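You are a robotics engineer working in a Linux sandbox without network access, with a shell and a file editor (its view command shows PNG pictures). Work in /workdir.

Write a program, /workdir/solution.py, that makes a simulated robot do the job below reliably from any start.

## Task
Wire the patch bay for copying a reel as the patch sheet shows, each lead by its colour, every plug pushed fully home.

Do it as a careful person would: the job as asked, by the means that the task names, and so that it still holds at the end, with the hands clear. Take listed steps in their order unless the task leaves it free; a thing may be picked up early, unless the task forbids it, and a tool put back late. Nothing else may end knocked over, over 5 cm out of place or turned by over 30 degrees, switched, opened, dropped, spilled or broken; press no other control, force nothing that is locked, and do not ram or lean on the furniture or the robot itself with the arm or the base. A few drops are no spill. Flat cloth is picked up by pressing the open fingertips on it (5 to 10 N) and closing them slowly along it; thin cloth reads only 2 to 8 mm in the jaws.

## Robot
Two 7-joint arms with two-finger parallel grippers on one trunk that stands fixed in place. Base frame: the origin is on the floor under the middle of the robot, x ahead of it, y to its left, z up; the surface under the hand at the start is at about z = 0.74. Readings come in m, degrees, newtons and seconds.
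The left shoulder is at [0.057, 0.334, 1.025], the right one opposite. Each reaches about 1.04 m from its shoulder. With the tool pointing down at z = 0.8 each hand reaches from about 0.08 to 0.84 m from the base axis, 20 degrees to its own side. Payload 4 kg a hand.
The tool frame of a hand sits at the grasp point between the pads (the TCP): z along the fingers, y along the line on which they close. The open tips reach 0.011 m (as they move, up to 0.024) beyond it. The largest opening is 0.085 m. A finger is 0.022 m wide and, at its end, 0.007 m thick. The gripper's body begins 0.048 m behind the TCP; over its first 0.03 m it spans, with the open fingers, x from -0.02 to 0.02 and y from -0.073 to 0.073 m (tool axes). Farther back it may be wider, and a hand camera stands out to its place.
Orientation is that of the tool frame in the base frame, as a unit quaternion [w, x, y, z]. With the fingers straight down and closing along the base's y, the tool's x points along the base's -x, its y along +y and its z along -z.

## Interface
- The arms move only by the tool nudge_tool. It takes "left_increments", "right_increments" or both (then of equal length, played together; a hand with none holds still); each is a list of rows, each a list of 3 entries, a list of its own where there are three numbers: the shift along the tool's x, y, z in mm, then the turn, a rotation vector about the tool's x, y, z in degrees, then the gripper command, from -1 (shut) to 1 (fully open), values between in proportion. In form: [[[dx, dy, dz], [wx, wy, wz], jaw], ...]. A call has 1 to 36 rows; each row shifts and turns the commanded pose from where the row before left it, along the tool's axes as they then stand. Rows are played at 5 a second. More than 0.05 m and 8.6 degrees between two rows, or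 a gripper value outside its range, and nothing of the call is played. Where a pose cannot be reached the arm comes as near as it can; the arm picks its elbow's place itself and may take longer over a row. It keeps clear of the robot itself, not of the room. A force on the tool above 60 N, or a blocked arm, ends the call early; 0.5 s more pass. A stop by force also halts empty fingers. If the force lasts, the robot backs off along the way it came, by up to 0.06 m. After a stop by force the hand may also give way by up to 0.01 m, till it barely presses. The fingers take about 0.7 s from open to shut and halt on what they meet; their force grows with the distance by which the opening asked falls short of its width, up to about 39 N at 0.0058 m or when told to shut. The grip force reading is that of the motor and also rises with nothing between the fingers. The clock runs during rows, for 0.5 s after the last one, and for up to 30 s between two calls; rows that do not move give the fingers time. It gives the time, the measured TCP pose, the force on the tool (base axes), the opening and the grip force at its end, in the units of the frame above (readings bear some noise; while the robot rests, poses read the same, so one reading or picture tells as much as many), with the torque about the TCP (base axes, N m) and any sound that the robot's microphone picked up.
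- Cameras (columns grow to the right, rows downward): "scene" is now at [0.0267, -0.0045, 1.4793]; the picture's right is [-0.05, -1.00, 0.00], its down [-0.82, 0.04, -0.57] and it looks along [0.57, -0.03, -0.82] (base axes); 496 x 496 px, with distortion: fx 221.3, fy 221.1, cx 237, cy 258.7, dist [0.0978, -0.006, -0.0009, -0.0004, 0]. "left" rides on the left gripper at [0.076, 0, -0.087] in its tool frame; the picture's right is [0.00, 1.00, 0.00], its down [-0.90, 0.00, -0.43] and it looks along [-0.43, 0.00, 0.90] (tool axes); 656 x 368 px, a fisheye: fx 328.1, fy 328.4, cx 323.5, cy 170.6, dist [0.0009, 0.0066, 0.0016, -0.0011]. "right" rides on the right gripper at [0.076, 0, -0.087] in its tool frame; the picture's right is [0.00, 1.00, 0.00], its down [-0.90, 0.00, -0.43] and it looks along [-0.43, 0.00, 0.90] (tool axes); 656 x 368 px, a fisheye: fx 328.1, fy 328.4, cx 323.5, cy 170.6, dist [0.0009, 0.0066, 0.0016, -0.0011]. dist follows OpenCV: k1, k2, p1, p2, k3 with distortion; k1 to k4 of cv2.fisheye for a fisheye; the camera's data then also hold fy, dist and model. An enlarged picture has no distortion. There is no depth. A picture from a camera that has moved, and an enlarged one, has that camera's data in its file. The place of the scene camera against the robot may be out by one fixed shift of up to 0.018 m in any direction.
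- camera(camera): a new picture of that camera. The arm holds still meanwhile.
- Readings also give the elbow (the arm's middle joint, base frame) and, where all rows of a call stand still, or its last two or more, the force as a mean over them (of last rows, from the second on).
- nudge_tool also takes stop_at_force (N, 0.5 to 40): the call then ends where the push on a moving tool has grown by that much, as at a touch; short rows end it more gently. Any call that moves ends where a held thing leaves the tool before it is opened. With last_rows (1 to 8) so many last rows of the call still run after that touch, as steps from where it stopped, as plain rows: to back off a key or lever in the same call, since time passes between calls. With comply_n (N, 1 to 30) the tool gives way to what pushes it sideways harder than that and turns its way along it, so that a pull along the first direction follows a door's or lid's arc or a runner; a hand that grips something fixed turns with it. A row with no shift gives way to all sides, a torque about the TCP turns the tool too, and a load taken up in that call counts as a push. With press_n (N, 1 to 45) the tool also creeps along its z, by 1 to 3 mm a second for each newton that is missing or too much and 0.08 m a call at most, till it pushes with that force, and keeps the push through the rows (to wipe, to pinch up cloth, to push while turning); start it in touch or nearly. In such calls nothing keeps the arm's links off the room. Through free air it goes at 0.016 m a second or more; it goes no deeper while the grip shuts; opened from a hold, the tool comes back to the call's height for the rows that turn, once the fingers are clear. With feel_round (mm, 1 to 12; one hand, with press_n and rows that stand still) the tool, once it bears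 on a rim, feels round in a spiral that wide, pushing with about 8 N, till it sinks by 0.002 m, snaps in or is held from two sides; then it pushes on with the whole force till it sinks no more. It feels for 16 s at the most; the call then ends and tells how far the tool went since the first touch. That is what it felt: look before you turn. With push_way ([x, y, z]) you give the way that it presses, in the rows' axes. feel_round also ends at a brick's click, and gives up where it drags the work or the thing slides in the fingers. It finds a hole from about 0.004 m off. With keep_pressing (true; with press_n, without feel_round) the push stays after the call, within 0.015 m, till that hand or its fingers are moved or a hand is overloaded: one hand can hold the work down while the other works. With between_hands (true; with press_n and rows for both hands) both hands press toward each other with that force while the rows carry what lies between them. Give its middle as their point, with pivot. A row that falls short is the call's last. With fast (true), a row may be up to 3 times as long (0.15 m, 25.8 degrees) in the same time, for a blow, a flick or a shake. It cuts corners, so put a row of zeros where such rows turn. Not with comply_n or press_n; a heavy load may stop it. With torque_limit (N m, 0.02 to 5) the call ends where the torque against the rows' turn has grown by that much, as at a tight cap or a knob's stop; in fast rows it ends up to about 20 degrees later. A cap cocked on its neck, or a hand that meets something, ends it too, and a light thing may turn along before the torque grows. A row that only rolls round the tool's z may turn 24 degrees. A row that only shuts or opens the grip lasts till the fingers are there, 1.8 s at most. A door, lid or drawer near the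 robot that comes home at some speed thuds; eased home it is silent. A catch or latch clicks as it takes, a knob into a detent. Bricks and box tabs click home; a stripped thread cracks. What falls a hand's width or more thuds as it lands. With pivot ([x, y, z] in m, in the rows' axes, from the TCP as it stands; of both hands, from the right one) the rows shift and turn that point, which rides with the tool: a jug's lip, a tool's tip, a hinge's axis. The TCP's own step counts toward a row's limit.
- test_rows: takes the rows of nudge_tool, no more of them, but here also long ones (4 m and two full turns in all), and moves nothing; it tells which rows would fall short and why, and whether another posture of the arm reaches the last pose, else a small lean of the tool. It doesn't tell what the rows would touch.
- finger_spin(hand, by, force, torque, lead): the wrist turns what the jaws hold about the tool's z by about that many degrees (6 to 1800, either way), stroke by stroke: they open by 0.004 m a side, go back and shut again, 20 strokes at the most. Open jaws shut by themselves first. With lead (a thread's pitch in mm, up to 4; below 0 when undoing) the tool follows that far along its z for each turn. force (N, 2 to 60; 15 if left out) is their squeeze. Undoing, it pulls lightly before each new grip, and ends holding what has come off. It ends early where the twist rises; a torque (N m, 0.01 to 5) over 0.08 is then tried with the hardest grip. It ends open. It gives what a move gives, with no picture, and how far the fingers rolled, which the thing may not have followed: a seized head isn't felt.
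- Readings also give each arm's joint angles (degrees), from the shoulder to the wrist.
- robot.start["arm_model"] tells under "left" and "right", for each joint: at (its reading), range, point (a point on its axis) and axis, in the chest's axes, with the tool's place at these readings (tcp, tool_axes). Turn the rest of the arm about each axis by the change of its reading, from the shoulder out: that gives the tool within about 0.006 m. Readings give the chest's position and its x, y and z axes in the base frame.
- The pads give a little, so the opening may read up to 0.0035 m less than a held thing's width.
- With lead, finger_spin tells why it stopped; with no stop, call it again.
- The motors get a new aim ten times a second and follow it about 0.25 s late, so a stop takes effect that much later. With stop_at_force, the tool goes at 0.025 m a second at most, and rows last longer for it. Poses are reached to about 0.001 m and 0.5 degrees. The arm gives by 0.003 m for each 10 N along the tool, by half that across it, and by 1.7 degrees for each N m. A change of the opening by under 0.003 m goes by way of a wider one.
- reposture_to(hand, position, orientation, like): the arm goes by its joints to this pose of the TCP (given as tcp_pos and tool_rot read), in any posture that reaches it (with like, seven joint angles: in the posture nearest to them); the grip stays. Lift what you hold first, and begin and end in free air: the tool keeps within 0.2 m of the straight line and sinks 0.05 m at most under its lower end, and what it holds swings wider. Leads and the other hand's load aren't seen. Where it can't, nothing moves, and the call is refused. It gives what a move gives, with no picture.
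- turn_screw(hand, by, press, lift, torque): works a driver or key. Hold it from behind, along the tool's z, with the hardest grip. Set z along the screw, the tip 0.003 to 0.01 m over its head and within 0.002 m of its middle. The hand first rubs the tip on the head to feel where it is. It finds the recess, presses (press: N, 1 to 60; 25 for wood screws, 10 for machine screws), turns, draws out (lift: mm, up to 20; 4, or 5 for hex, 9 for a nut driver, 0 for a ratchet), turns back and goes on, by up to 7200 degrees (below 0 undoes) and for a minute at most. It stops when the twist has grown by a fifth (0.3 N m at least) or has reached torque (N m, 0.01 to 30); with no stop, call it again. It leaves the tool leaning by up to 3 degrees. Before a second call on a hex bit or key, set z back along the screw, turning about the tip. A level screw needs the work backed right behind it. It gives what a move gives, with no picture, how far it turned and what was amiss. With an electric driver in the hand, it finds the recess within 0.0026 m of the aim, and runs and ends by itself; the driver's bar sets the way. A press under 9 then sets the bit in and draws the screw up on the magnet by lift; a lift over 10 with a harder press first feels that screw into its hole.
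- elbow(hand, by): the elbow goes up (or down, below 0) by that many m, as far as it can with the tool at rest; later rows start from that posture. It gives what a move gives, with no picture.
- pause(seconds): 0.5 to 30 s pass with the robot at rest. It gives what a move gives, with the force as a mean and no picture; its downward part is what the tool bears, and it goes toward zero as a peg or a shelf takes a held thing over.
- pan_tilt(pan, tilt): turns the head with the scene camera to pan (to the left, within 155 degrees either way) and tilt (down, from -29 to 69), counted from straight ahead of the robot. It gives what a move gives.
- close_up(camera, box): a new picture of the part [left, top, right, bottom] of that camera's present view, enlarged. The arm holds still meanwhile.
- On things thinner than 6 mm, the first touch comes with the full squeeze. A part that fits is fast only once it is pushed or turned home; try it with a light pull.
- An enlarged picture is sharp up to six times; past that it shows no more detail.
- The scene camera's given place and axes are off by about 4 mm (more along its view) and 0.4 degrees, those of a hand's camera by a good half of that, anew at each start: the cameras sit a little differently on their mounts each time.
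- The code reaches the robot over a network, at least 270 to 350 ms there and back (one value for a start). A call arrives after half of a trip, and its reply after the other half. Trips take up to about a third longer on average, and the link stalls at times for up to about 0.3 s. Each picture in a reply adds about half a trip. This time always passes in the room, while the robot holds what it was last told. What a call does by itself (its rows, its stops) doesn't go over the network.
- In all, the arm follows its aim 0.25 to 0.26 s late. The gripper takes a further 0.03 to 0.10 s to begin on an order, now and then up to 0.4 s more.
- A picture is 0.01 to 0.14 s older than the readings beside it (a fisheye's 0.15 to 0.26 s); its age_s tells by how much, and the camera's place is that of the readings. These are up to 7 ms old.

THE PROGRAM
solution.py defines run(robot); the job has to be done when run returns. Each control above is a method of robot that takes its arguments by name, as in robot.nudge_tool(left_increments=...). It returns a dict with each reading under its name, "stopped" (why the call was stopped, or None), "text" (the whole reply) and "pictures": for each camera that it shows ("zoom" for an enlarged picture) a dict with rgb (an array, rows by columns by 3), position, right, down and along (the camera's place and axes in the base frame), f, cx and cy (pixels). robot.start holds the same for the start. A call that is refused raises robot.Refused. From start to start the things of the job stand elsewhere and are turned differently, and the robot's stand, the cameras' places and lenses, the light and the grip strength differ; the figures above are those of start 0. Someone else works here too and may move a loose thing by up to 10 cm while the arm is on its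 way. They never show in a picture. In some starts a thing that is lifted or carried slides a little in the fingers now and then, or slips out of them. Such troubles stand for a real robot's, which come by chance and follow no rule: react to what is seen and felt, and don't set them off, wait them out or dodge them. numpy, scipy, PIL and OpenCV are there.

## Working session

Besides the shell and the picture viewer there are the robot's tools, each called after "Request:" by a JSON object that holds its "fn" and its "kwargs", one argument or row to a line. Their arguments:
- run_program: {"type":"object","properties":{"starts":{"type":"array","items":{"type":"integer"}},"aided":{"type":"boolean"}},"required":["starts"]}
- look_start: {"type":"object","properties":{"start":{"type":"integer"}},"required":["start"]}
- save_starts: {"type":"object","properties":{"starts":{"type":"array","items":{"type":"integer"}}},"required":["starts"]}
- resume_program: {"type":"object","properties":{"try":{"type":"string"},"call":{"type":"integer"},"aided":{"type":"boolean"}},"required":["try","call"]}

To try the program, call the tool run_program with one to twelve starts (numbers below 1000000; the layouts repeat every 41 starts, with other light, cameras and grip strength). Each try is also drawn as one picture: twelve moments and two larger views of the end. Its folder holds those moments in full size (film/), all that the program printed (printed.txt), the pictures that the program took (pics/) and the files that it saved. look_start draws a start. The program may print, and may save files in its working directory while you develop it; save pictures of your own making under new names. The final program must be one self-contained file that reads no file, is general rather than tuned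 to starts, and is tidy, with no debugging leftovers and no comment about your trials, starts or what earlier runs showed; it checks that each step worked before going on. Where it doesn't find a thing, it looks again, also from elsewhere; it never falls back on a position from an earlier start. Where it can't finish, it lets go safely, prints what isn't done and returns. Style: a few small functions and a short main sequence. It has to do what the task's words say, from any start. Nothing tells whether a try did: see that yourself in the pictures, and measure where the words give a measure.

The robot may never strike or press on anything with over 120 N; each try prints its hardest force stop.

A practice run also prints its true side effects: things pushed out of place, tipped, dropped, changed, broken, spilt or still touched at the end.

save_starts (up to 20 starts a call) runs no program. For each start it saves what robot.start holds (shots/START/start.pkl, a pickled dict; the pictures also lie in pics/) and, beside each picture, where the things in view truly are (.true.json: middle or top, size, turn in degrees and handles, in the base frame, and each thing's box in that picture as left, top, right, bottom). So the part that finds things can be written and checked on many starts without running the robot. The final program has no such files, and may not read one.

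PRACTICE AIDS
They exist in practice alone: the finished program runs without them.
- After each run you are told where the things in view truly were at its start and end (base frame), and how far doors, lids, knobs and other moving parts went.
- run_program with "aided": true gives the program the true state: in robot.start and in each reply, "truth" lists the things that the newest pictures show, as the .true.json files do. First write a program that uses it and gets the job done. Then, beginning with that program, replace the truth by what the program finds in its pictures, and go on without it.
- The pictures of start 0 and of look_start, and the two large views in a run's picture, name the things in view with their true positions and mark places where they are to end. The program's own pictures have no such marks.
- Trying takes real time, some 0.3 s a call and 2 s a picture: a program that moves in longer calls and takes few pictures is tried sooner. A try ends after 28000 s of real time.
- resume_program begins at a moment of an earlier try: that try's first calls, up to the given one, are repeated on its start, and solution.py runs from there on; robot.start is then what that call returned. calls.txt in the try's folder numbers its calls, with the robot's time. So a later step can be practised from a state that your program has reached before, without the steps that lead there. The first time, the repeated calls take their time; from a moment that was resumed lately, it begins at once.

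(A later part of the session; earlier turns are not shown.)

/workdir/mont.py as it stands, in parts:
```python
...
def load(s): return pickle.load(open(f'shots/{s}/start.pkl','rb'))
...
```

```bash
cd /workdir && ls && cat src/a_head.py && cat src/b_vision.py
```

```text
g.py
gp.py
kin0.py
lib0.py
lib1.py
m1.py
m2.py
m3.py
m4.py
mont.py
pics
runs
shots
solution.py
src
start0
t1.py
v
"""Wire the patch bay as the patch sheet shows.

Each plug is gripped where it lies with the hand at a slant, stood upright and pushed
into its socket until it snaps. Lengths are in metres and angles in degrees.
"""
from collections import namedtuple

import cv2
import numpy as np
from scipy.ndimage import map_coordinates
from scipy.optimize import least_squares, minimize
from scipy.spatial.transform import Rotation

TABLE_Z = 0.74
UP = np.array([0.0, 0.0, 1.0])

# The bay: its height, the spacing of its sockets, and the radius of the ring round each.
BAY_HEIGHT, COLUMN_GAP, ROW_GAP, RING = 0.05, 0.047, 0.060, 0.009
SOCKETS = np.array([[(0.5 - row) * ROW_GAP, (2.5 - column) * COLUMN_GAP, 0.0]
                    for row in range(2) for column in range(6)])
BAY_OUTLINE = ((-0.075, 0.075), (-0.150, 0.168))

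# A plug: the lengths of its pin, barrel and strain relief, and its radii.
PIN, BARREL, RELIEF = 0.030, 0.034, 0.012
PIN_RADIUS, BARREL_RADIUS, CORD_RADIUS = 0.0031, 0.0075, 0.0023

# The sheet: its size and lean, and its diagram's width and lower and upper edge.
SHEET_WIDTH, SHEET_HEIGHT, SHEET_LEAN = 0.42, 0.297, 30.0
DIAGRAM = (0.395, 0.116, 0.262)

# Each lead's log(red/green) and log(blue/green) against the grey of the table.
HUES = {"red": (1.1, -0.1), "blue": (-0.37, 0.44), "yellow": (0.18, -1.0),
        "green": (-0.52, -0.41), "white": (0.0, 0.0)}

Plug = namedtuple("Plug", "centre heading dip score")


class Trouble(Exception):
    """A step did not work out."""


def turn_z(angle):
    c, s = np.cos(np.radians(angle)), np.sin(np.radians(angle))
    return np.array([[c, -s, 0.0], [s, c, 0.0], [0.0, 0.0, 1.0]])


def direction(heading, dip=0.0):
    """The unit vector at a heading about z, pointing below the horizontal by dip."""
    h, d = np.broadcast_arrays(np.radians(heading), np.radians(dip))
    return np.stack([np.cos(h) * np.cos(d), np.sin(h) * np.cos(d), -np.sin(d)], axis=-1)


def tool_axes(heading, dip):
    """The tool pointing along direction(heading, dip) with its jaws level; the camera
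    is on top at dip 0 and on the side of the heading at dip 90."""
    x, z = direction(heading, dip - 90), direction(heading, dip)
    return np.column_stack([x, np.cross(z, x), z])


def wrap(angle):
    return (angle + 180) % 360 - 180


def unit(vector):
    return vector / np.maximum(np.linalg.norm(vector, axis=-1, keepdims=True), 1e-9)


class Place:
    """Where an upright thing stands and how it is turned."""

    def __init__(self, x, y, z, turn):
        self.origin, self.turn, self.axes = np.array([x, y, z]), turn, turn_z(turn)

    def to_base(self, points):
        return self.origin + np.asarray(points) @ self.axes.T

    def to_own(self, points):
        return (np.asarray(points) - self.origin) @ self.axes


# ---------------------------------------------------------------- pictures

class View:
    """An enlarged picture and the pose of its camera, corrected by a small shift and turn."""

    def __init__(self, picture, correction=np.zeros(6), grey=np.zeros(2)):
        self.picture, self.grey = picture, grey
        axes = np.column_stack([picture[k] for k in ("right", "down", "along")])
        self.position = picture["position"] + axes @ correction[:3]
        self.axes = axes @ Rotation.from_rotvec(correction[3:]).as_matrix()
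        self.f, self.middle = picture["f"], np.array([picture["cx"], picture["cy"]])

    def project(self, points):
        seen = (points - self.position) @ self.axes
        return self.middle + self.f * seen[..., :2] / np.maximum(seen[..., 2:], 1e-3)

    def at_height(self, pixel, z):
        ray = self.axes @ np.append((pixel - self.middle) / self.f, 1.0)
        return self.position + np.multiply.outer((z - self.position[2]) / ray[2], ray)

    def sample(self, image, points, outside=0.0):
        pixels = self.project(points)
        return map_coordinates(image, [pixels[..., 1], pixels[..., 0]], order=1, cval=outside)

    def tones(self, blur=0.8):
        """Log brightness and hue of each pixel."""
        rgb = cv2.GaussianBlur(self.picture["rgb"].astype(np.float32), (0, 0), blur)
        log = np.log(rgb + 4)
        return log.mean(axis=2), log[..., [0, 2]] - log[..., [1]] - self.grey

    def likeness(self, colour, distance):
        """How much each pixel looks like the lead of that colour, from 0 to 1."""
        brightness, hue = self.tones()
        if colour != "white":
            return hue_likeness(hue, colour)
        size = int(0.026 * self.f / distance) | 1
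        disc = cv2.getStructuringElement(cv2.MORPH_ELLIPSE, (size, size))
        rise = brightness - cv2.morphologyEx(brightness, cv2.MORPH_OPEN, disc)
        plain = np.clip(2.5 - np.linalg.norm(hue, axis=2) / 0.16, 0, 1)
        return np.clip(rise / 0.3 - 0.35, 0, 1) * plain


def hue_likeness(hue, colour):
    x, y = np.array(HUES[colour]) / np.sum(np.square(HUES[colour]))
    along, across = hue @ [x, y], np.abs(hue @ [y, -x])
    return np.clip(2.2 * (np.minimum(along, 1.5) - 1.2 * across) - 0.5, 0, 1)


# ---------------------------------------------------------------- the bay

def find_bay(view, around, reach):
    """The place whose twelve socket rings fit the picture best, or None."""
    step = 0.001
    offsets = np.arange(-reach, reach, step)
    plane = around + np.stack(np.broadcast_arrays(offsets[:, None], offsets, 0), axis=-1)
    flat = view.sample(view.tones()[0], plane, outside=5.0).astype(np.float32)
    radius = np.hypot(*np.mgrid[-16:17, -16:17]) * step
    ring, angle = (radius > 0.005) & (radius < 0.008), np.arctan2(*np.mgrid[-16:17, -16:17])
    contrasts = []
    for quarter in range(4):
        around_ring = ((radius > 0.0105) & (radius < 0.014)
                       & (np.cos(angle - quarter * np.pi / 2) > 0.7))
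        contrasts.append(cv2.filter2D(flat, -1, ring / ring.sum() - around_ring / around_ring.sum()))
    ringlike = np.pad(np.clip(np.min(contrasts, axis=0), 0, 0.4), 140)
    n, best = len(offsets), (0.0, None)
    for turn in range(-40, 41):
        shifts = np.round(SOCKETS @ turn_z(turn).T / step).astype(int) + 140
        fit = sum(ringlike[i:i + n, j:j + n] for i, j, _ in shifts) / len(shifts)
        i, j = np.unravel_index(fit.argmax(), fit.shape)
        if fit[i, j] > best[0]:
            best = fit[i, j], Place(*plane[i, j], turn)
    return best[1] if best[0] > 0.2 else None


def ring_pixel(view, brightness, centre):
    """The pixel at the middle of the socket ring near that point, or None."""
    spokes = direction(np.arange(0, 360, 7.5))
    terms = np.column_stack([spokes[:, :2], np.ones(len(spokes))])
    for span in (0.004, 0.002, 0.001):
        radii = RING + np.linspace(-span, span, 41)
        profiles = view.sample(brightness, centre + spokes[:, None] * radii[:, None], np.nan)
        if np.isnan(profiles).any():
            return None
        fall = -np.gradient(profiles, axis=1)
        weights = np.clip(fall - 0.5 * fall.max(axis=1, keepdims=True), 0, None) + 1e-9
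        edge = weights @ radii / weights.sum(axis=1)
        good = np.ones(len(spokes), bool)
        for _ in range(4):
            circle = np.linalg.lstsq(terms[good], edge[good], rcond=None)[0]
            misfit = np.abs(terms @ circle - edge)
            good = misfit <= max(2.5 * np.median(misfit), 5e-5)
        centre = centre + [circle[0], circle[1], 0.0]
    if np.median(misfit) > 1.2e-4 or abs(circle[2] - RING) > 8e-4:
        return None
    return view.project(centre)


def ring_pixels(view, bay):
    """{socket number: pixel} for the rings that the picture shows."""
    brightness = np.exp(view.tones()[0])
    found = {k: ring_pixel(view, brightness, p) for k, p in enumerate(bay.to_base(SOCKETS))}
    return {k: pixel for k, pixel in found.items() if pixel is not None}


def fit_bay_and_camera(sightings, bay, spread):
    """The bay's place and the camera's correction that explain (picture, ring pixels) pairs.

    spread tells how far each of the ten unknowns may be from its first guess."""
    guess = np.r_[bay.origin, bay.turn, np.zeros(6)]

    def misfit(x):
        sockets = Place(*x[:4]).to_base(SOCKETS)
        parts = [View(picture, x[4:]).project(sockets[list(rings)]) - list(rings.values())
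                 for picture, rings in sightings if rings]
        return np.r_[np.concatenate(parts).ravel() / 0.3, (x - guess) / spread]

    x = least_squares(misfit, guess, loss="soft_l1", x_scale=spread).x
    return Place(*x[:4]), x[4:]


# ---------------------------------------------------------------- the sheet

def on_sheet(sheet, right, up):
    """Points of the sheet's face, measured from the middle of its lower edge."""
    lean = np.radians(SHEET_LEAN)
    right, up = np.broadcast_arrays(right, up)
    return sheet.to_base(np.stack([up * np.sin(lean), -right, up * np.cos(lean)], axis=-1))


def dark_quadrangles(view):
    """Corners (clockwise from the upper left) of large dark patches with a bright border."""
    brightness = view.tones()[0]
    paper = cv2.blur(cv2.dilate(brightness, np.ones((21, 21))), (15, 15))
    masks = [brightness < level for level in np.arange(5.3, 3.6, -0.12)]
    for mask in masks + [brightness < paper - drop for drop in (0.3, 0.5)]:
        mask = cv2.morphologyEx(mask.astype(np.uint8), cv2.MORPH_OPEN, np.ones((3, 3)))
        for outline in cv2.findContours(mask, cv2.RETR_LIST, cv2.CHAIN_APPROX_SIMPLE)[0]:
            if cv2.contourArea(outline) > 0.03 * mask.size:
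                hull = cv2.convexHull(outline)
                corners = cv2.approxPolyDP(hull, 0.02 * cv2.arcLength(hull, True), True)[:, 0]
                if len(corners) == 4:
                    yield np.roll(corners, -corners.sum(axis=1).argmin(), axis=0).astype(np.float32)


def dot_colours(view, corners):
    """The colour of each of the diagram's twelve dots; None for an empty one."""
    brightness, hue = view.tones()
    warp = cv2.getPerspectiveTransform(np.float32([[0, 0], [1, 0], [1, 1], [0, 1]]), corners)
    dots = np.float32([[0.154 * (column + 1), row] for row in (0.264, 0.736) for column in range(6)])
    pixels = np.round(cv2.perspectiveTransform(dots[None], warp)[0]).astype(int)
    panels = np.round(cv2.perspectiveTransform(dots[None] + np.float32([0.077, 0]), warp)[0])
    panel = np.median([brightness[int(v), int(u)] for u, v in panels[[0, 1, 2, 3, 4, 6, 7, 8, 9, 10]]])
    colours = []
    for u, v in pixels:
        patch = np.s_[v - 1:v + 2, u - 1:u + 2]
        likeness = {c: hue_likeness(hue[patch], c).mean() for c in HUES if c != "white"}
        likeness["white"] = 0.3 * (brightness[patch].mean() > panel + 0.15)
        colour = max(likeness, key=likeness.get)
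        colours.append(colour if likeness[colour] > 0.25 else None)
    return colours


def read_sheet(view):
    """The sheet's place and {colour: (out socket, in socket)}, or None."""
    width, low, high = DIAGRAM
    right, up = np.array([-1, 1, 1, -1]) * width / 2, np.array([high, high, low, low])
    for corners in dark_quadrangles(view):
        guess = np.r_[view.at_height(corners.mean(axis=0), TABLE_Z + 0.16)[:2] - [0.1, 0], TABLE_Z, 0]
        fit = least_squares(lambda x: np.r_[(view.project(on_sheet(Place(*x), right, up)) - corners).ravel(),
                                            (x[2] - TABLE_Z) / 0.001], guess)
        if np.abs(fit.fun).max() < 8:
            colours = dot_colours(view, corners)
            if all(colours[:6].count(c) == 1 and colours[6:].count(c) == 1 for c in HUES):
                return Place(*fit.x), {c: (colours.index(c), colours.index(c, 6)) for c in HUES}
    return None


# ---------------------------------------------------------------- loose plugs

def plug_pattern(white):
    """Points round a plug as (along, across, end, weight), with weights above zero where
    its colour belongs. Points at an end move outward when the plug is seen aslant."""
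    half, side = BARREL / 2, BARREL_RADIUS
    groups = [
        (0.45, [(a, b, 0) for a in np.linspace(-0.012, 0.012, 5) for b in (0.002 - side, 0, side - 0.002)]),
        (0.25, [(e * (half - 0.002), b, e) for e in (-1, 1) for b in (-0.005, 0.005)]),
        (0.30, [(-half - a, 0, 0) for a in (0.006, 0.010, 0.015, 0.020)]),
        (-0.60, [(a, e * (side + 0.002), 0) for a in np.linspace(-0.012, 0.012, 4) for e in (-1, 1)]),
        (-0.30, [(-half - a, b, -1) for a in (0.003, 0.008) for b in (-0.0062, 0.0062)]),
        (-0.30, [(half + a, b, 1) for a in (0.002, 0.007) for b in (-0.0052, 0.0052)]),
        (-0.15, [(half + PIN + a, 0, 0) for a in (0.004, 0.009)] if white
         else [(half + a, 0, 1) for a in (0.005, 0.012, 0.020)]),
    ]
    if white:
        groups.append((0.0, [(0, 0, 0)]))
    return np.array([(*point, weight / len(points)) for weight, points in groups for point in points]).T


def plug_scores(sights, pattern, centres, axes):
    """How well plugs at those centres and along those axes fit (view, likeness) pairs."""
    along, across, end, weight = pattern
    total = 0.0
    for view, likeness in sights:
        ray = unit(centres - view.position)
        side = np.cross(axes, ray)
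        slant = np.abs(np.sum(axes * ray, axis=-1)) / np.maximum(np.linalg.norm(side, axis=-1), 0.4)
        bulge = end * np.sqrt(np.maximum(BARREL_RADIUS ** 2 - across ** 2, 0)) * slant[..., None]
        points = (centres[..., None, :] + (along + bulge)[..., None] * axes[..., None, :]
                  + across[:, None] * unit(side)[..., None, :])
        total = total + view.sample(likeness, points) @ weight
    return total / len(sights)


def thick_spots(view, likeness, distance):
    """Pixels in the middle of patches about as thick as a barrel."""
    radius = BARREL_RADIUS * view.f / distance
    mask = cv2.morphologyEx((likeness > 0.4).astype(np.uint8), cv2.MORPH_CLOSE, np.ones((3, 3)))
    depth = cv2.GaussianBlur(cv2.distanceTransform(mask, cv2.DIST_L2, 5), (0, 0), 0.6 * radius)
    size = int(2 * radius) | 1
    peaks = (depth >= cv2.dilate(depth, np.ones((size, size)))) & (depth > 0.3 * radius) & (depth < 1.3 * radius)
    return np.argwhere(peaks)[:, ::-1].astype(float)


def find_plugs(views, colour, table):
    """The plugs of that colour, best first. One view finds those that lie on the table;
    two or more also find those that lie higher or lean."""
    level = table + BARREL_RADIUS
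    distances = [np.linalg.norm(v.at_height(np.array(v.picture["rgb"].shape[:2]) / 2, level) - v.position)
                 for v in views]
    likenesses = [v.likeness(colour, d) for v, d in zip(views, distances)]
    sights = [(v, cv2.GaussianBlur(m, (0, 0), 0.0008 * v.f / d))
              for v, m, d in zip(views, likenesses, distances)]
    pattern, free = plug_pattern(colour == "white"), len(views) > 1
    heights = level + (np.arange(0, 0.11, 0.004) if free else np.zeros(1))
    headings, dips = np.meshgrid(np.arange(-180, 180, 12.0), [-25, 0, 25, 50, 75] if free else [0])
    axes = direction(headings.ravel(), dips.ravel())

    def misfit(x):
        centre = np.array([x[0], x[1], x[3] if free else level * 1000]) / 1000
        return -plug_scores(sights, pattern, centre, direction(x[2], x[4] if free else 0))

    plugs = []
    for pixel in thick_spots(views[0], likenesses[0], distances[0]):
        centres = views[0].at_height(pixel, heights)[:, None, None]
        centres = centres + np.array([-0.006, 0, 0.006])[:, None, None] * axes
        scores = plug_scores(sights, pattern, centres, np.broadcast_to(axes, centres.shape))
        i, j, k = np.unravel_index(scores.argmax(), scores.shape)
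        if scores[i, j, k] < 0.3:
            continue
        x, y, z = centres[i, j, k] * 1000
        guess = np.array([x, y, headings.flat[k], z, dips.flat[k]])[:5 if free else 3]
        simplex = np.vstack([guess, guess + np.diag([2, 2, 5, 3, 10][:len(guess)])])
        fit = minimize(misfit, guess, method="Nelder-Mead",
                       options={"initial_simplex": simplex, "xatol": 0.1, "fatol": 1e-3})
        x, y, heading, z, dip = fit.x if free else (*fit.x, level * 1000, 0.0)
        plugs.append(Plug(np.array([x, y, z]) / 1000, wrap(heading), dip, -fit.fun))
    return distinct([plug for plug in plugs if plug.score > 0.5])


def distinct(plugs):
    """The plugs, best first, without second sightings of the same one."""
    kept = []
    for plug in sorted(plugs, key=lambda plug: -plug.score):
        if all(np.linalg.norm(plug.centre - other.centre) > 0.013 for other in kept):
            kept.append(plug)
    return kept
```

```bash
cd /workdir && cat lib1.py && cat t1.py && cat gp.py mont.py && ls runs && tail -60 solution.py
```

```text
import time, pickle, json
import cv2
import numpy as np
from scipy.spatial.transform import Rotation
UP=np.array([0,0,1.])
def unit(v): return np.asarray(v,float)/np.linalg.norm(v)
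def rot(axis,a):
    x,y,z=axis; K=np.array([[0,-z,y],[z,0,-x],[-y,x,0]]); return np.eye(3)+np.sin(a)*K+(1-np.cos(a))*K@K
def Rz(d): return rot([0,0,1],np.radians(d))
def frame(az,phi):
    d=Rz(az)@[1,0,0];f=np.radians(phi)
    z=np.cos(f)*d-np.sin(f)*UP;x=np.sin(f)*d+np.cos(f)*UP
    return np.c_[x,np.cross(z,x),z]
def project(pic,P):
    c=(np.asarray(P,float)-pic['position'])@np.array([pic['right'],pic['down'],pic['along']]).T
    xy=c[...,:2]/np.maximum(c[...,2:],1e-4); r=np.linalg.norm(xy,axis=-1,keepdims=True)+1e-12
    k=pic.get('dist')
    if pic.get('model')=='fisheye':
        t=np.arctan(r); xy=xy/r*t*(1+k[0]*t**2+k[1]*t**4+k[2]*t**6+k[3]*t**8)
    elif k is not None:
        xy=xy*(1+k[0]*r**2+k[1]*r**4+k[4]*r**6)
    return xy*[pic['f'],pic.get('fy',pic['f'])]+[pic['cx'],pic['cy']]
class Kin:
    def __init__(s,start,h):
        m=start['arm_model'][h]; s.c=np.array(start['chest position']); A=np.array(start['chest axes']).T
        s.at=np.radians(m['at']); s.lim=np.radians(m['range'])
        s.pt=np.array(m['point'])@A.T+s.c; s.ax=np.array(m['axis'])@A.T; s.ax/=np.linalg.norm(s.ax,axis=1)[:,None]
        s.tcp=A@np.array(m['tcp'])+s.c; s.R=A@np.array(m['tool_axes']).T
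    def fk(s,q):
        R=np.eye(3);t=np.zeros(3);P=[];W=[]
        for i in range(7):
            P.append(R@s.pt[i]+t);W.append(R@s.ax[i])
            Q=rot(s.ax[i],q[i]-s.at[i]); t=t+R@(s.pt[i]-Q@s.pt[i]); R=R@Q
        return R@s.tcp+t,R@s.R,np.array(P),np.array(W)
    def ik(s,q,p,R,it=60,center=0.0):
        q=np.array(q,float)
        for k in range(it):
            t,Q,P,W=s.fk(q)
            e=np.r_[p-t,0.3*Rotation.from_matrix(R@Q.T).as_rotvec()]
            if np.linalg.norm(e)<1e-4 and (center==0 or k>it-10): break
            J=np.r_[np.cross(W,t-P).T,0.3*W.T]
            Ji=J.T@np.linalg.inv(J@J.T+1e-4*np.eye(6))
            d=Ji@e
            if center and k<it-15:
                mid=s.lim.mean(1);hw=(s.lim[:,1]-s.lim[:,0])/2
                u=(q-mid)/hw
                d+=(np.eye(7)-Ji@J)@(-center*u**7/hw)
            d*=min(1,0.3/max(np.abs(d).max(),1e-9))
            q=np.clip(q+d,s.lim[:,0],s.lim[:,1])
        return q,np.linalg.norm(e)
    def margin(s,q): return np.degrees(min((q-s.lim[:,0]).min(),(s.lim[:,1]-q).min()))
    def best(k,p,R,sgn=1):
        out=[]
        for j7 in (-120,0,120):
          for j1,j3 in ((-30,-50),(30,50),(0,0)):
            q,e=k.ik(np.radians([j1,35,j3,90,0,50,j7]),np.array(p),R,center=0.5)
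            if e<1e-3: out.append((k.margin(q),q))
        return max(out,key=lambda a:a[0])[1]
class Rig:
    def __init__(s,robot):
        s.r=robot; s.last=robot.start; s.jaw={'left':1.,'right':1.}
        try: s.model=pickle.load(open('/workdir/shots/0/start.pkl','rb'))
        except Exception: s.model=robot.start
        s.kin={h:Kin(s.model,h) for h in s.jaw}; s.n=0
    def pose(s,h):
        q=s.last[h+'_tool_rot']
        return np.array(s.last[h+'_tcp_pos']),Rotation.from_quat([q[1],q[2],q[3],q[0]]).as_matrix()
    def rows(s,h,p1,R1,step=0.04,turn=8.,start=None):
        p0,R0=start or s.pose(h)
        w=Rotation.from_matrix(R0.T@R1).as_rotvec()
        n=max(1,int(np.ceil(max(np.linalg.norm(p1-p0)/step,np.degrees(np.linalg.norm(w))/turn))))
        out=[];R=R0
        for i in range(n):
            out.append([(R.T@(p1-p0)/n*1000).tolist(),np.degrees(w/n).tolist(),s.jaw[h]])
            R=R@Rotation.from_rotvec(w/n).as_matrix()
        return out
    def play(s,h,rows,**k):
        for i in range(0,len(rows),36):
            s.last=s.r.nudge_tool(**{h+'_increments':rows[i:i+36]},**k)
            s.extra()
            if s.last['stopped']: print('STOP',s.last['stopped']); break
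        return s.last
    def extra(s):
        e={k:v for k,v in s.last.items() if not k.startswith(('left_','right_','chest','head','text','time_s','pictures','truth','stopped')) and 'joints allow' not in k}
        if e: print('  EXTRA',e)
    def rep(s,h,what,p,R):
        q,Q=s.pose(h);r=s.last
        print(h,what,np.round(p,4),'err',np.round((q-p)*1000,1),'deg',np.round(np.degrees(Rotation.from_matrix(Q@R.T).as_rotvec()),1),'F',r[h+'_force'],'T',r[h+'_wrist_torque'],'w',r[h+'_gripper_width'],'J',np.round(r[h+'_joint angles']).astype(int),'t',r['time_s'])
    def go(s,h,p,R=None,step=0.04,turn=8.,hold=0,**k):
        R=s.pose(h)[1] if R is None else R
        r=s.play(h,s.rows(h,np.array(p,float),R,step,turn)+[[[0,0,0],[0,0,0],s.jaw[h]]]*hold,**k)
        s.rep(h,'go',p,R)
        return r
    def jump(s,h,p,R,q=None):
        q=s.kin[h].best(p,R) if q is None else q
        x,y,z,w=Rotation.from_matrix(R).as_quat()
        s.last=s.r.reposture_to(hand=h,position=[float(a) for a in p],orientation=[w,x,y,z],like=np.degrees(q).tolist())
        s.extra(); s.rep(h,'jump %s'%np.round(np.degrees(q)),p,R)
    def grip(s,h,j):
        s.jaw[h]=j; r=s.play(h,[[[0,0,0],[0,0,0],j]])
        print(h,'grip',j,r[h+'_gripper_width'],r[h+'_finger_force'],r[h+'_force'])
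        return r
    def cam(s,c):
        if c=='scene':
            if not hasattr(s,'sc'): s.sc=s.r.camera(camera='scene')['pictures']['scene']
            return s.sc
        p,R=s.pose(c); m=s.model['pictures'][c]; q=s.model[c+'_tool_rot']; R0=Rotation.from_quat([q[1],q[2],q[3],q[0]]).as_matrix()
        Q=R@R0.T
        return dict(m,position=p+Q@(m['position']-s.model[c+'_tcp_pos']),right=Q@m['right'],down=Q@m['down'],along=Q@m['along'])
    def zoom(s,c,P,rad,name=None):
        pic=s.cam(c); P=np.array(P)
        uv=project(pic,[P+rad*a*pic[b] for a in(-1,1) for b in('right','down')])
        H,W=pic['rgb'].shape[:2]
        box=[int(max(0,uv[:,0].min())),int(max(0,uv[:,1].min())),int(min(W,uv[:,0].max())),int(min(H,uv[:,1].max()))]
        r=s.r.close_up(camera=c,box=box); z=r['pictures']['zoom']
        if name:
            z=dict(z,truth=r.get('truth'),poses={h:s.pose(h) for h in s.jaw})
            pickle.dump(z,open(name+'.pkl','wb'))
        return z
def sockets(x): return np.array([x[:3]+Rz(x[3])@[(0.5-r)*x[5],(2.5-c)*x[4],0] for r in (0,1) for c in range(6)])
np.set_printoptions(suppress=True,linewidth=200)
import pickle,time,json,sys,glob
exec(open('src/a_head.py').read()+open('src/b_vision.py').read())
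np.set_printoptions(suppress=True,linewidth=200,precision=4)
for d in sorted(glob.glob('runs/012_start*')):
    L=lambda n: pickle.load(open(f'{d}/{n}.pkl','rb')); t=time.time()
    v=View(L('bay'));bay=find_bay(v,np.array([0.6,-0.05,0.79]),0.3)
    r=ring_pixels(v,bay)
    grey=np.median(v.tones()[1].reshape(-1,2),0)
    b2,c=fit_bay_and_camera([(v.picture,r)],bay,np.r_[.05,.05,1e-4,10,[1e-5]*6])
    print(d,bay.origin,bay.turn,len(r),b2.origin,b2.turn,grey,time.time()-t)
    sh=read_sheet(View(L('sheet'),grey=grey));print(sh and (sh[0].origin,sh[0].turn,sh[1]),time.time()-t)
    T=np.array([t['centre'] for t in json.load(open(f'shots/{d[14:]}/pics/000_scene.true.json'))['things'] if t['name']=='jack plug'])
    for i,col in enumerate(HUES):
        P=distinct(sum([find_plugs([View(L(n),grey=grey)],col,.74) for n in('left','right','bay')],[]))
        print(col,[(round(p.score,2),int(1000*np.linalg.norm(T[2*i:2*i+2]-p.centre-0.009*direction(p.heading),axis=1).min()),int(p.heading)) for p in P],round(time.time()-t,1))
import sys, cv2, numpy as np, pickle
from mont import grid, save
out,n,sc=sys.argv[1],int(sys.argv[2]),float(sys.argv[3])
ims=[]
for f in sys.argv[4:]:
    im=pickle.load(open(f,'rb'))['rgb'] if f.endswith('pkl') else cv2.imread(f)[...,::-1]
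    k=sc/im.shape[1]
    im=cv2.resize(np.ascontiguousarray(im),None,fx=k,fy=k,interpolation=cv2.INTER_AREA if k<1 else cv2.INTER_CUBIC)
    cv2.putText(im,f.split('/')[-1][:-4],(3,14),0,0.45,(255,255,0),1); ims.append(im)
save(out,grid(ims,n))
import sys, pickle, numpy as np, cv2
def load(s): return pickle.load(open(f'shots/{s}/start.pkl','rb'))
def grid(ims,n):
    h=max(i.shape[0] for i in ims); w=max(i.shape[1] for i in ims)
    rows=(len(ims)+n-1)//n
    out=np.zeros((rows*h,n*w,3),np.uint8)
    for k,i in enumerate(ims):
        if i.ndim==2: i=np.dstack([i]*3)
        out[k//n*h:k//n*h+i.shape[0],k%n*w:k%n*w+i.shape[1]]=i
    return out
def save(p,im): cv2.imwrite(p,np.ascontiguousarray(im[...,::-1]) if im.ndim==3 else im)
if __name__=='__main__':
    for g in range(4):
        ims=[]
        for s in range(g*10,g*10+10):
            im=load(s)['pictures']['scene']['rgb'][130:370,60:440]
            im=cv2.resize(im,None,fx=1.5,fy=1.5,interpolation=cv2.INTER_CUBIC)
            cv2.putText(im,str(s),(5,20),0,0.7,(255,255,0),2)
            ims.append(im)
        save(f'v/m{g}.png',grid(ims,3))
002_start1
004_start0
005_start0
006_start0
007_start0
008_start0
009_start0
010_start0
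011_start0
012_start1
012_start14
012_start4
    def play(s,h,rows,**k):
        for i in range(0,len(rows),36):
            s.last=s.r.nudge_tool(**{h+'_increments':rows[i:i+36]},**k)
            s.extra()
            if s.last['stopped']: print('STOP',s.last['stopped']); break
        return s.last
    def extra(s):
        e={k:v for k,v in s.last.items() if not k.startswith(('left_','right_','chest','head','text','time_s','pictures','truth','stopped')) and 'joints allow' not in k}
        if e: print('  EXTRA',e)
    def rep(s,h,what,p,R):
        q,Q=s.pose(h);r=s.last
        print(h,what,np.round(p,4),'err',np.round((q-p)*1000,1),'deg',np.round(np.degrees(Rotation.from_matrix(Q@R.T).as_rotvec()),1),'F',r[h+'_force'],'T',r[h+'_wrist_torque'],'w',r[h+'_gripper_width'],'J',np.round(r[h+'_joint angles']).astype(int),'t',r['time_s'])
    def go(s,h,p,R=None,step=0.04,turn=8.,hold=0,**k):
        R=s.pose(h)[1] if R is None else R
        r=s.play(h,s.rows(h,np.array(p,float),R,step,turn)+[[[0,0,0],[0,0,0],s.jaw[h]]]*hold,**k)
        s.rep(h,'go',p,R)
        return r
    def jump(s,h,p,R,q=None):
        q=s.kin[h].best(p,R) if q is None else q
        x,y,z,w=Rotation.from_matrix(R).as_quat()
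        s.last=s.r.reposture_to(hand=h,position=[float(a) for a in p],orientation=[w,x,y,z],like=np.degrees(q).tolist())
        s.extra(); s.rep(h,'jump %s'%np.round(np.degrees(q)),p,R)
    def grip(s,h,j):
        s.jaw[h]=j; r=s.play(h,[[[0,0,0],[0,0,0],j]])
        print(h,'grip',j,r[h+'_gripper_width'],r[h+'_finger_force'],r[h+'_force'])
        return r
    def cam(s,c):
        if c=='scene':
            if not hasattr(s,'sc'): s.sc=s.r.camera(camera='scene')['pictures']['scene']
            return s.sc
        p,R=s.pose(c); m=s.model['pictures'][c]; q=s.model[c+'_tool_rot']; R0=Rotation.from_quat([q[1],q[2],q[3],q[0]]).as_matrix()
        Q=R@R0.T
        return dict(m,position=p+Q@(m['position']-s.model[c+'_tcp_pos']),right=Q@m['right'],down=Q@m['down'],along=Q@m['along'])
    def zoom(s,c,P,rad,name=None):
        pic=s.cam(c); P=np.array(P)
        uv=project(pic,[P+rad*a*pic[b] for a in(-1,1) for b in('right','down')])
        H,W=pic['rgb'].shape[:2]
        box=[int(max(0,uv[:,0].min())),int(max(0,uv[:,1].min())),int(min(W,uv[:,0].max())),int(min(H,uv[:,1].max()))]
        r=s.r.close_up(camera=c,box=box); z=r['pictures']['zoom']
        if name:
            z=dict(z,truth=r.get('truth'),poses={h:s.pose(h) for h in s.jaw})
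            pickle.dump(z,open(name+'.pkl','wb'))
        return z
def sockets(x): return np.array([x[:3]+Rz(x[3])@[(0.5-r)*x[5],(2.5-c)*x[4],0] for r in (0,1) for c in range(6)])
np.set_printoptions(suppress=True,linewidth=200)
def run(robot):
    g=Rig(robot); g.kin={h:Kin(robot.start,h) for h in g.jaw}; g.model=robot.start
    for h,sg in (('left',1),('right',-1)):
        p,R=g.pose(h)
        g.go(h,[min(p[0],0.45),p[1],max(p[2],1.1)],R)
        p,R=np.array([0.35,0.5*sg,1.1]),frame(-90*sg,70)
        q,_=g.kin[h].ik(np.radians([-50,30,-50,110,0,30,80]),p,R)
        try: g.jump(h,p,R,q)
        except robot.Refused as e: print('REFUSED',e)
    robot.pan_tilt(pan=0,tilt=52)
    pickle.dump(g.cam('scene'),open('scene.pkl','wb'))
    g.zoom('scene',[0.6,-0.05,0.79],0.28,'bay')
    g.zoom('scene',[0.72,-0.3,0.87],0.33,'sheet')
    g.zoom('scene',[0.52,0.22,0.74],0.28,'left')
    g.zoom('scene',[0.52,-0.3,0.74],0.28,'right')
```

```bash
cd /workdir && python gp.py v/a.png 3 496 runs/012_start{1,4,14}/{bay,left,right}.pkl && ls runs/011_start0 runs/011_start0/film | head -60
```

```text
runs/011_start0:
b0.pkl
b1.pkl
b2.pkl
b3.pkl
b4.pkl
b5.pkl
calls.txt
film
film.png
pics
printed.txt
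solution.py

runs/011_start0/film:
00_108s.png
01_115s.png
02_115s.png
03_125s.png
04_132s.png
05_132s.png
06_140s.png
07_140s.png
08_150s.png
09_157s.png
10_157s.png
11_160s.png
```

View /workdir/v/a.png

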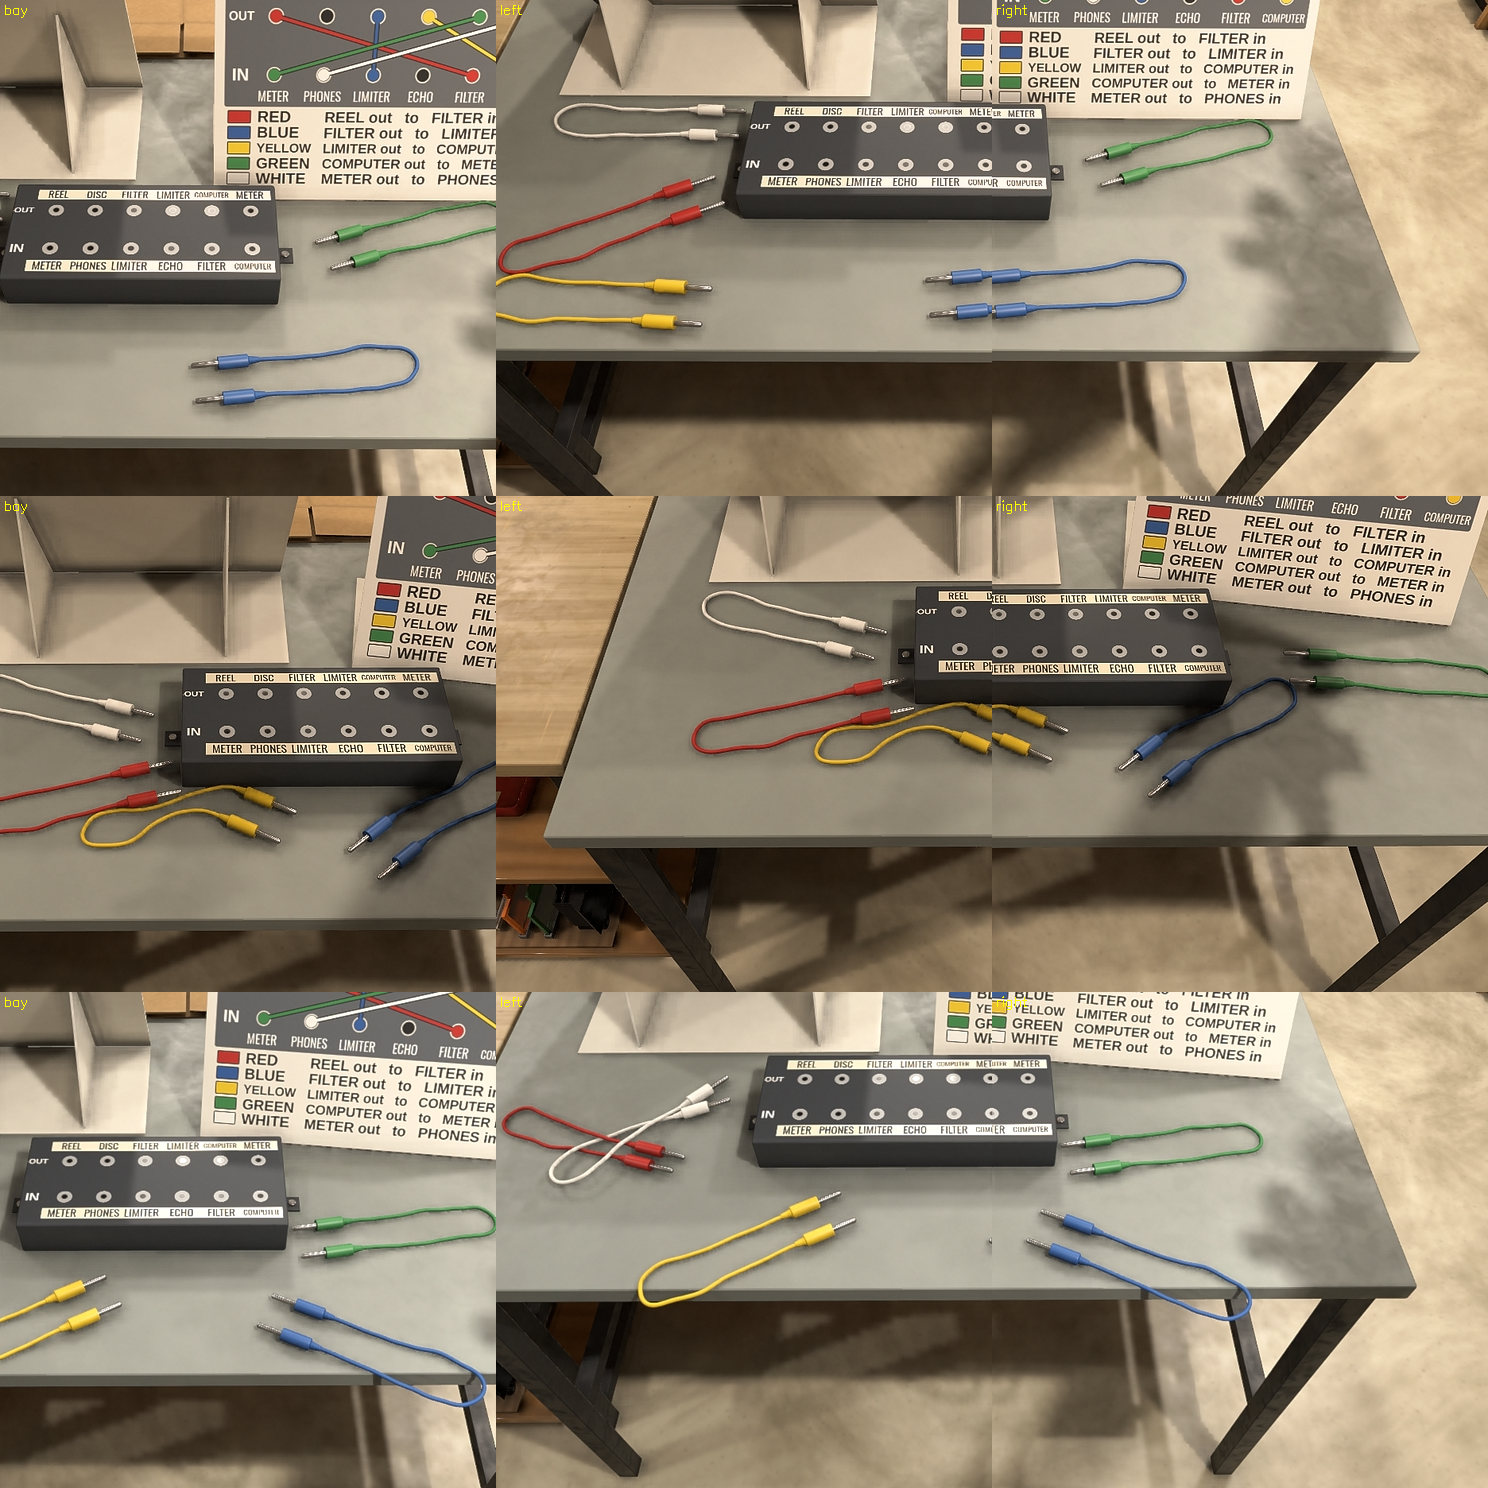

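```bash
cd /workdir && ls runs/00[5-9]_start0 runs/010_start0 | grep -v txt | tr '\n' ' '; python - <<'E'
import pickle
s=pickle.load(open('shots/0/start.pkl','rb'))
print(s['arm_model']['left'])
print({k:(v if k!='rgb' else v.shape) for k,v in s['pictures']['left'].items()})
E
```

```text
runs/005_start0: b0.pkl b1.pkl b2.pkl b3.pkl b4.pkl film film.png g0.pkl g1.pkl p0.pkl p1.pkl p2.pkl pics solution.py  runs/006_start0: a0.pkl a1.pkl a2.pkl a3.pkl a4.pkl a5.pkl a6.pkl a7.pkl a8.pkl film film.png pics solution.py  runs/007_start0: a0.pkl a1.pkl a2.pkl film film.png pics solution.py  runs/008_start0: film film.png pics solution.py  runs/009_start0: a0.pkl a1.pkl a2.pkl film film.png pics solution.py  runs/010_start0: a0.pkl a1.pkl film film.png pics solution.py {'at': [-37.61, 25.1, -65.97, 86.43, 22.96, 83.33, 151.01], 'range': [[-175.0, 175.0], [-126.0, 126.0], [-175.0, 175.0], [2.0, 145.0], [-175.0, 175.0], [-117.0, 117.0], [-175.0, 175.0]], 'point': [[0.06, 0.33, -0.1284], [0.0567, 0.3343, 0.0], [0.1235, 0.3938, 0.1905], [0.1916, 0.443, 0.3835], [0.3701, 0.3374, 0.3618], [0.4621, 0.2862, 0.3495], [0.462, 0.2861, 0.1821]], 'axis': [[0.0, 0.0, -1.0], [-0.6103, 0.7922, 0.0], [0.336, 0.2589, 0.9056], [0.4066, 0.8274, -0.3874], [0.8689, -0.4813, -0.116], [0.4846, 0.8748, 0.0], [0.0002, -0.0001, -1.0]], 'slides': [False, False, False, False, False, False, False], 'tcp': [0.462, 0.286, 0.04], 'tool_axes': [[-1.0, -0.0001, -0.0002], [-0.0001, 1.0, -0.0001], [0.0002, -0.0001, -1.0]]}
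{'position': array([0.3862, 0.2859, 1.152 ]), 'right': array([9.e-04, 1.e+00, 2.e-04]), 'down': array([ 9.030e-01, -8.000e-04,  4.296e-01]), 'along': array([ 4.296e-01, -2.000e-04, -9.030e-01]), 'f': 328.1, 'cx': 323.5, 'cy': 170.6, 'fy': 328.4, 'dist': array([ 0.0009,  0.0066,  0.0016, -0.0011]), 'model': 'fisheye', 'age_s': 0.224, 'rgb': (368, 656, 3)}
```

```bash
cd /workdir && python gp.py v/a.png 3 500 runs/005_start0/{g0,g1,p0,p1,p2}.pkl runs/010_start0/a0.pkl
```

```text
(no output)
```

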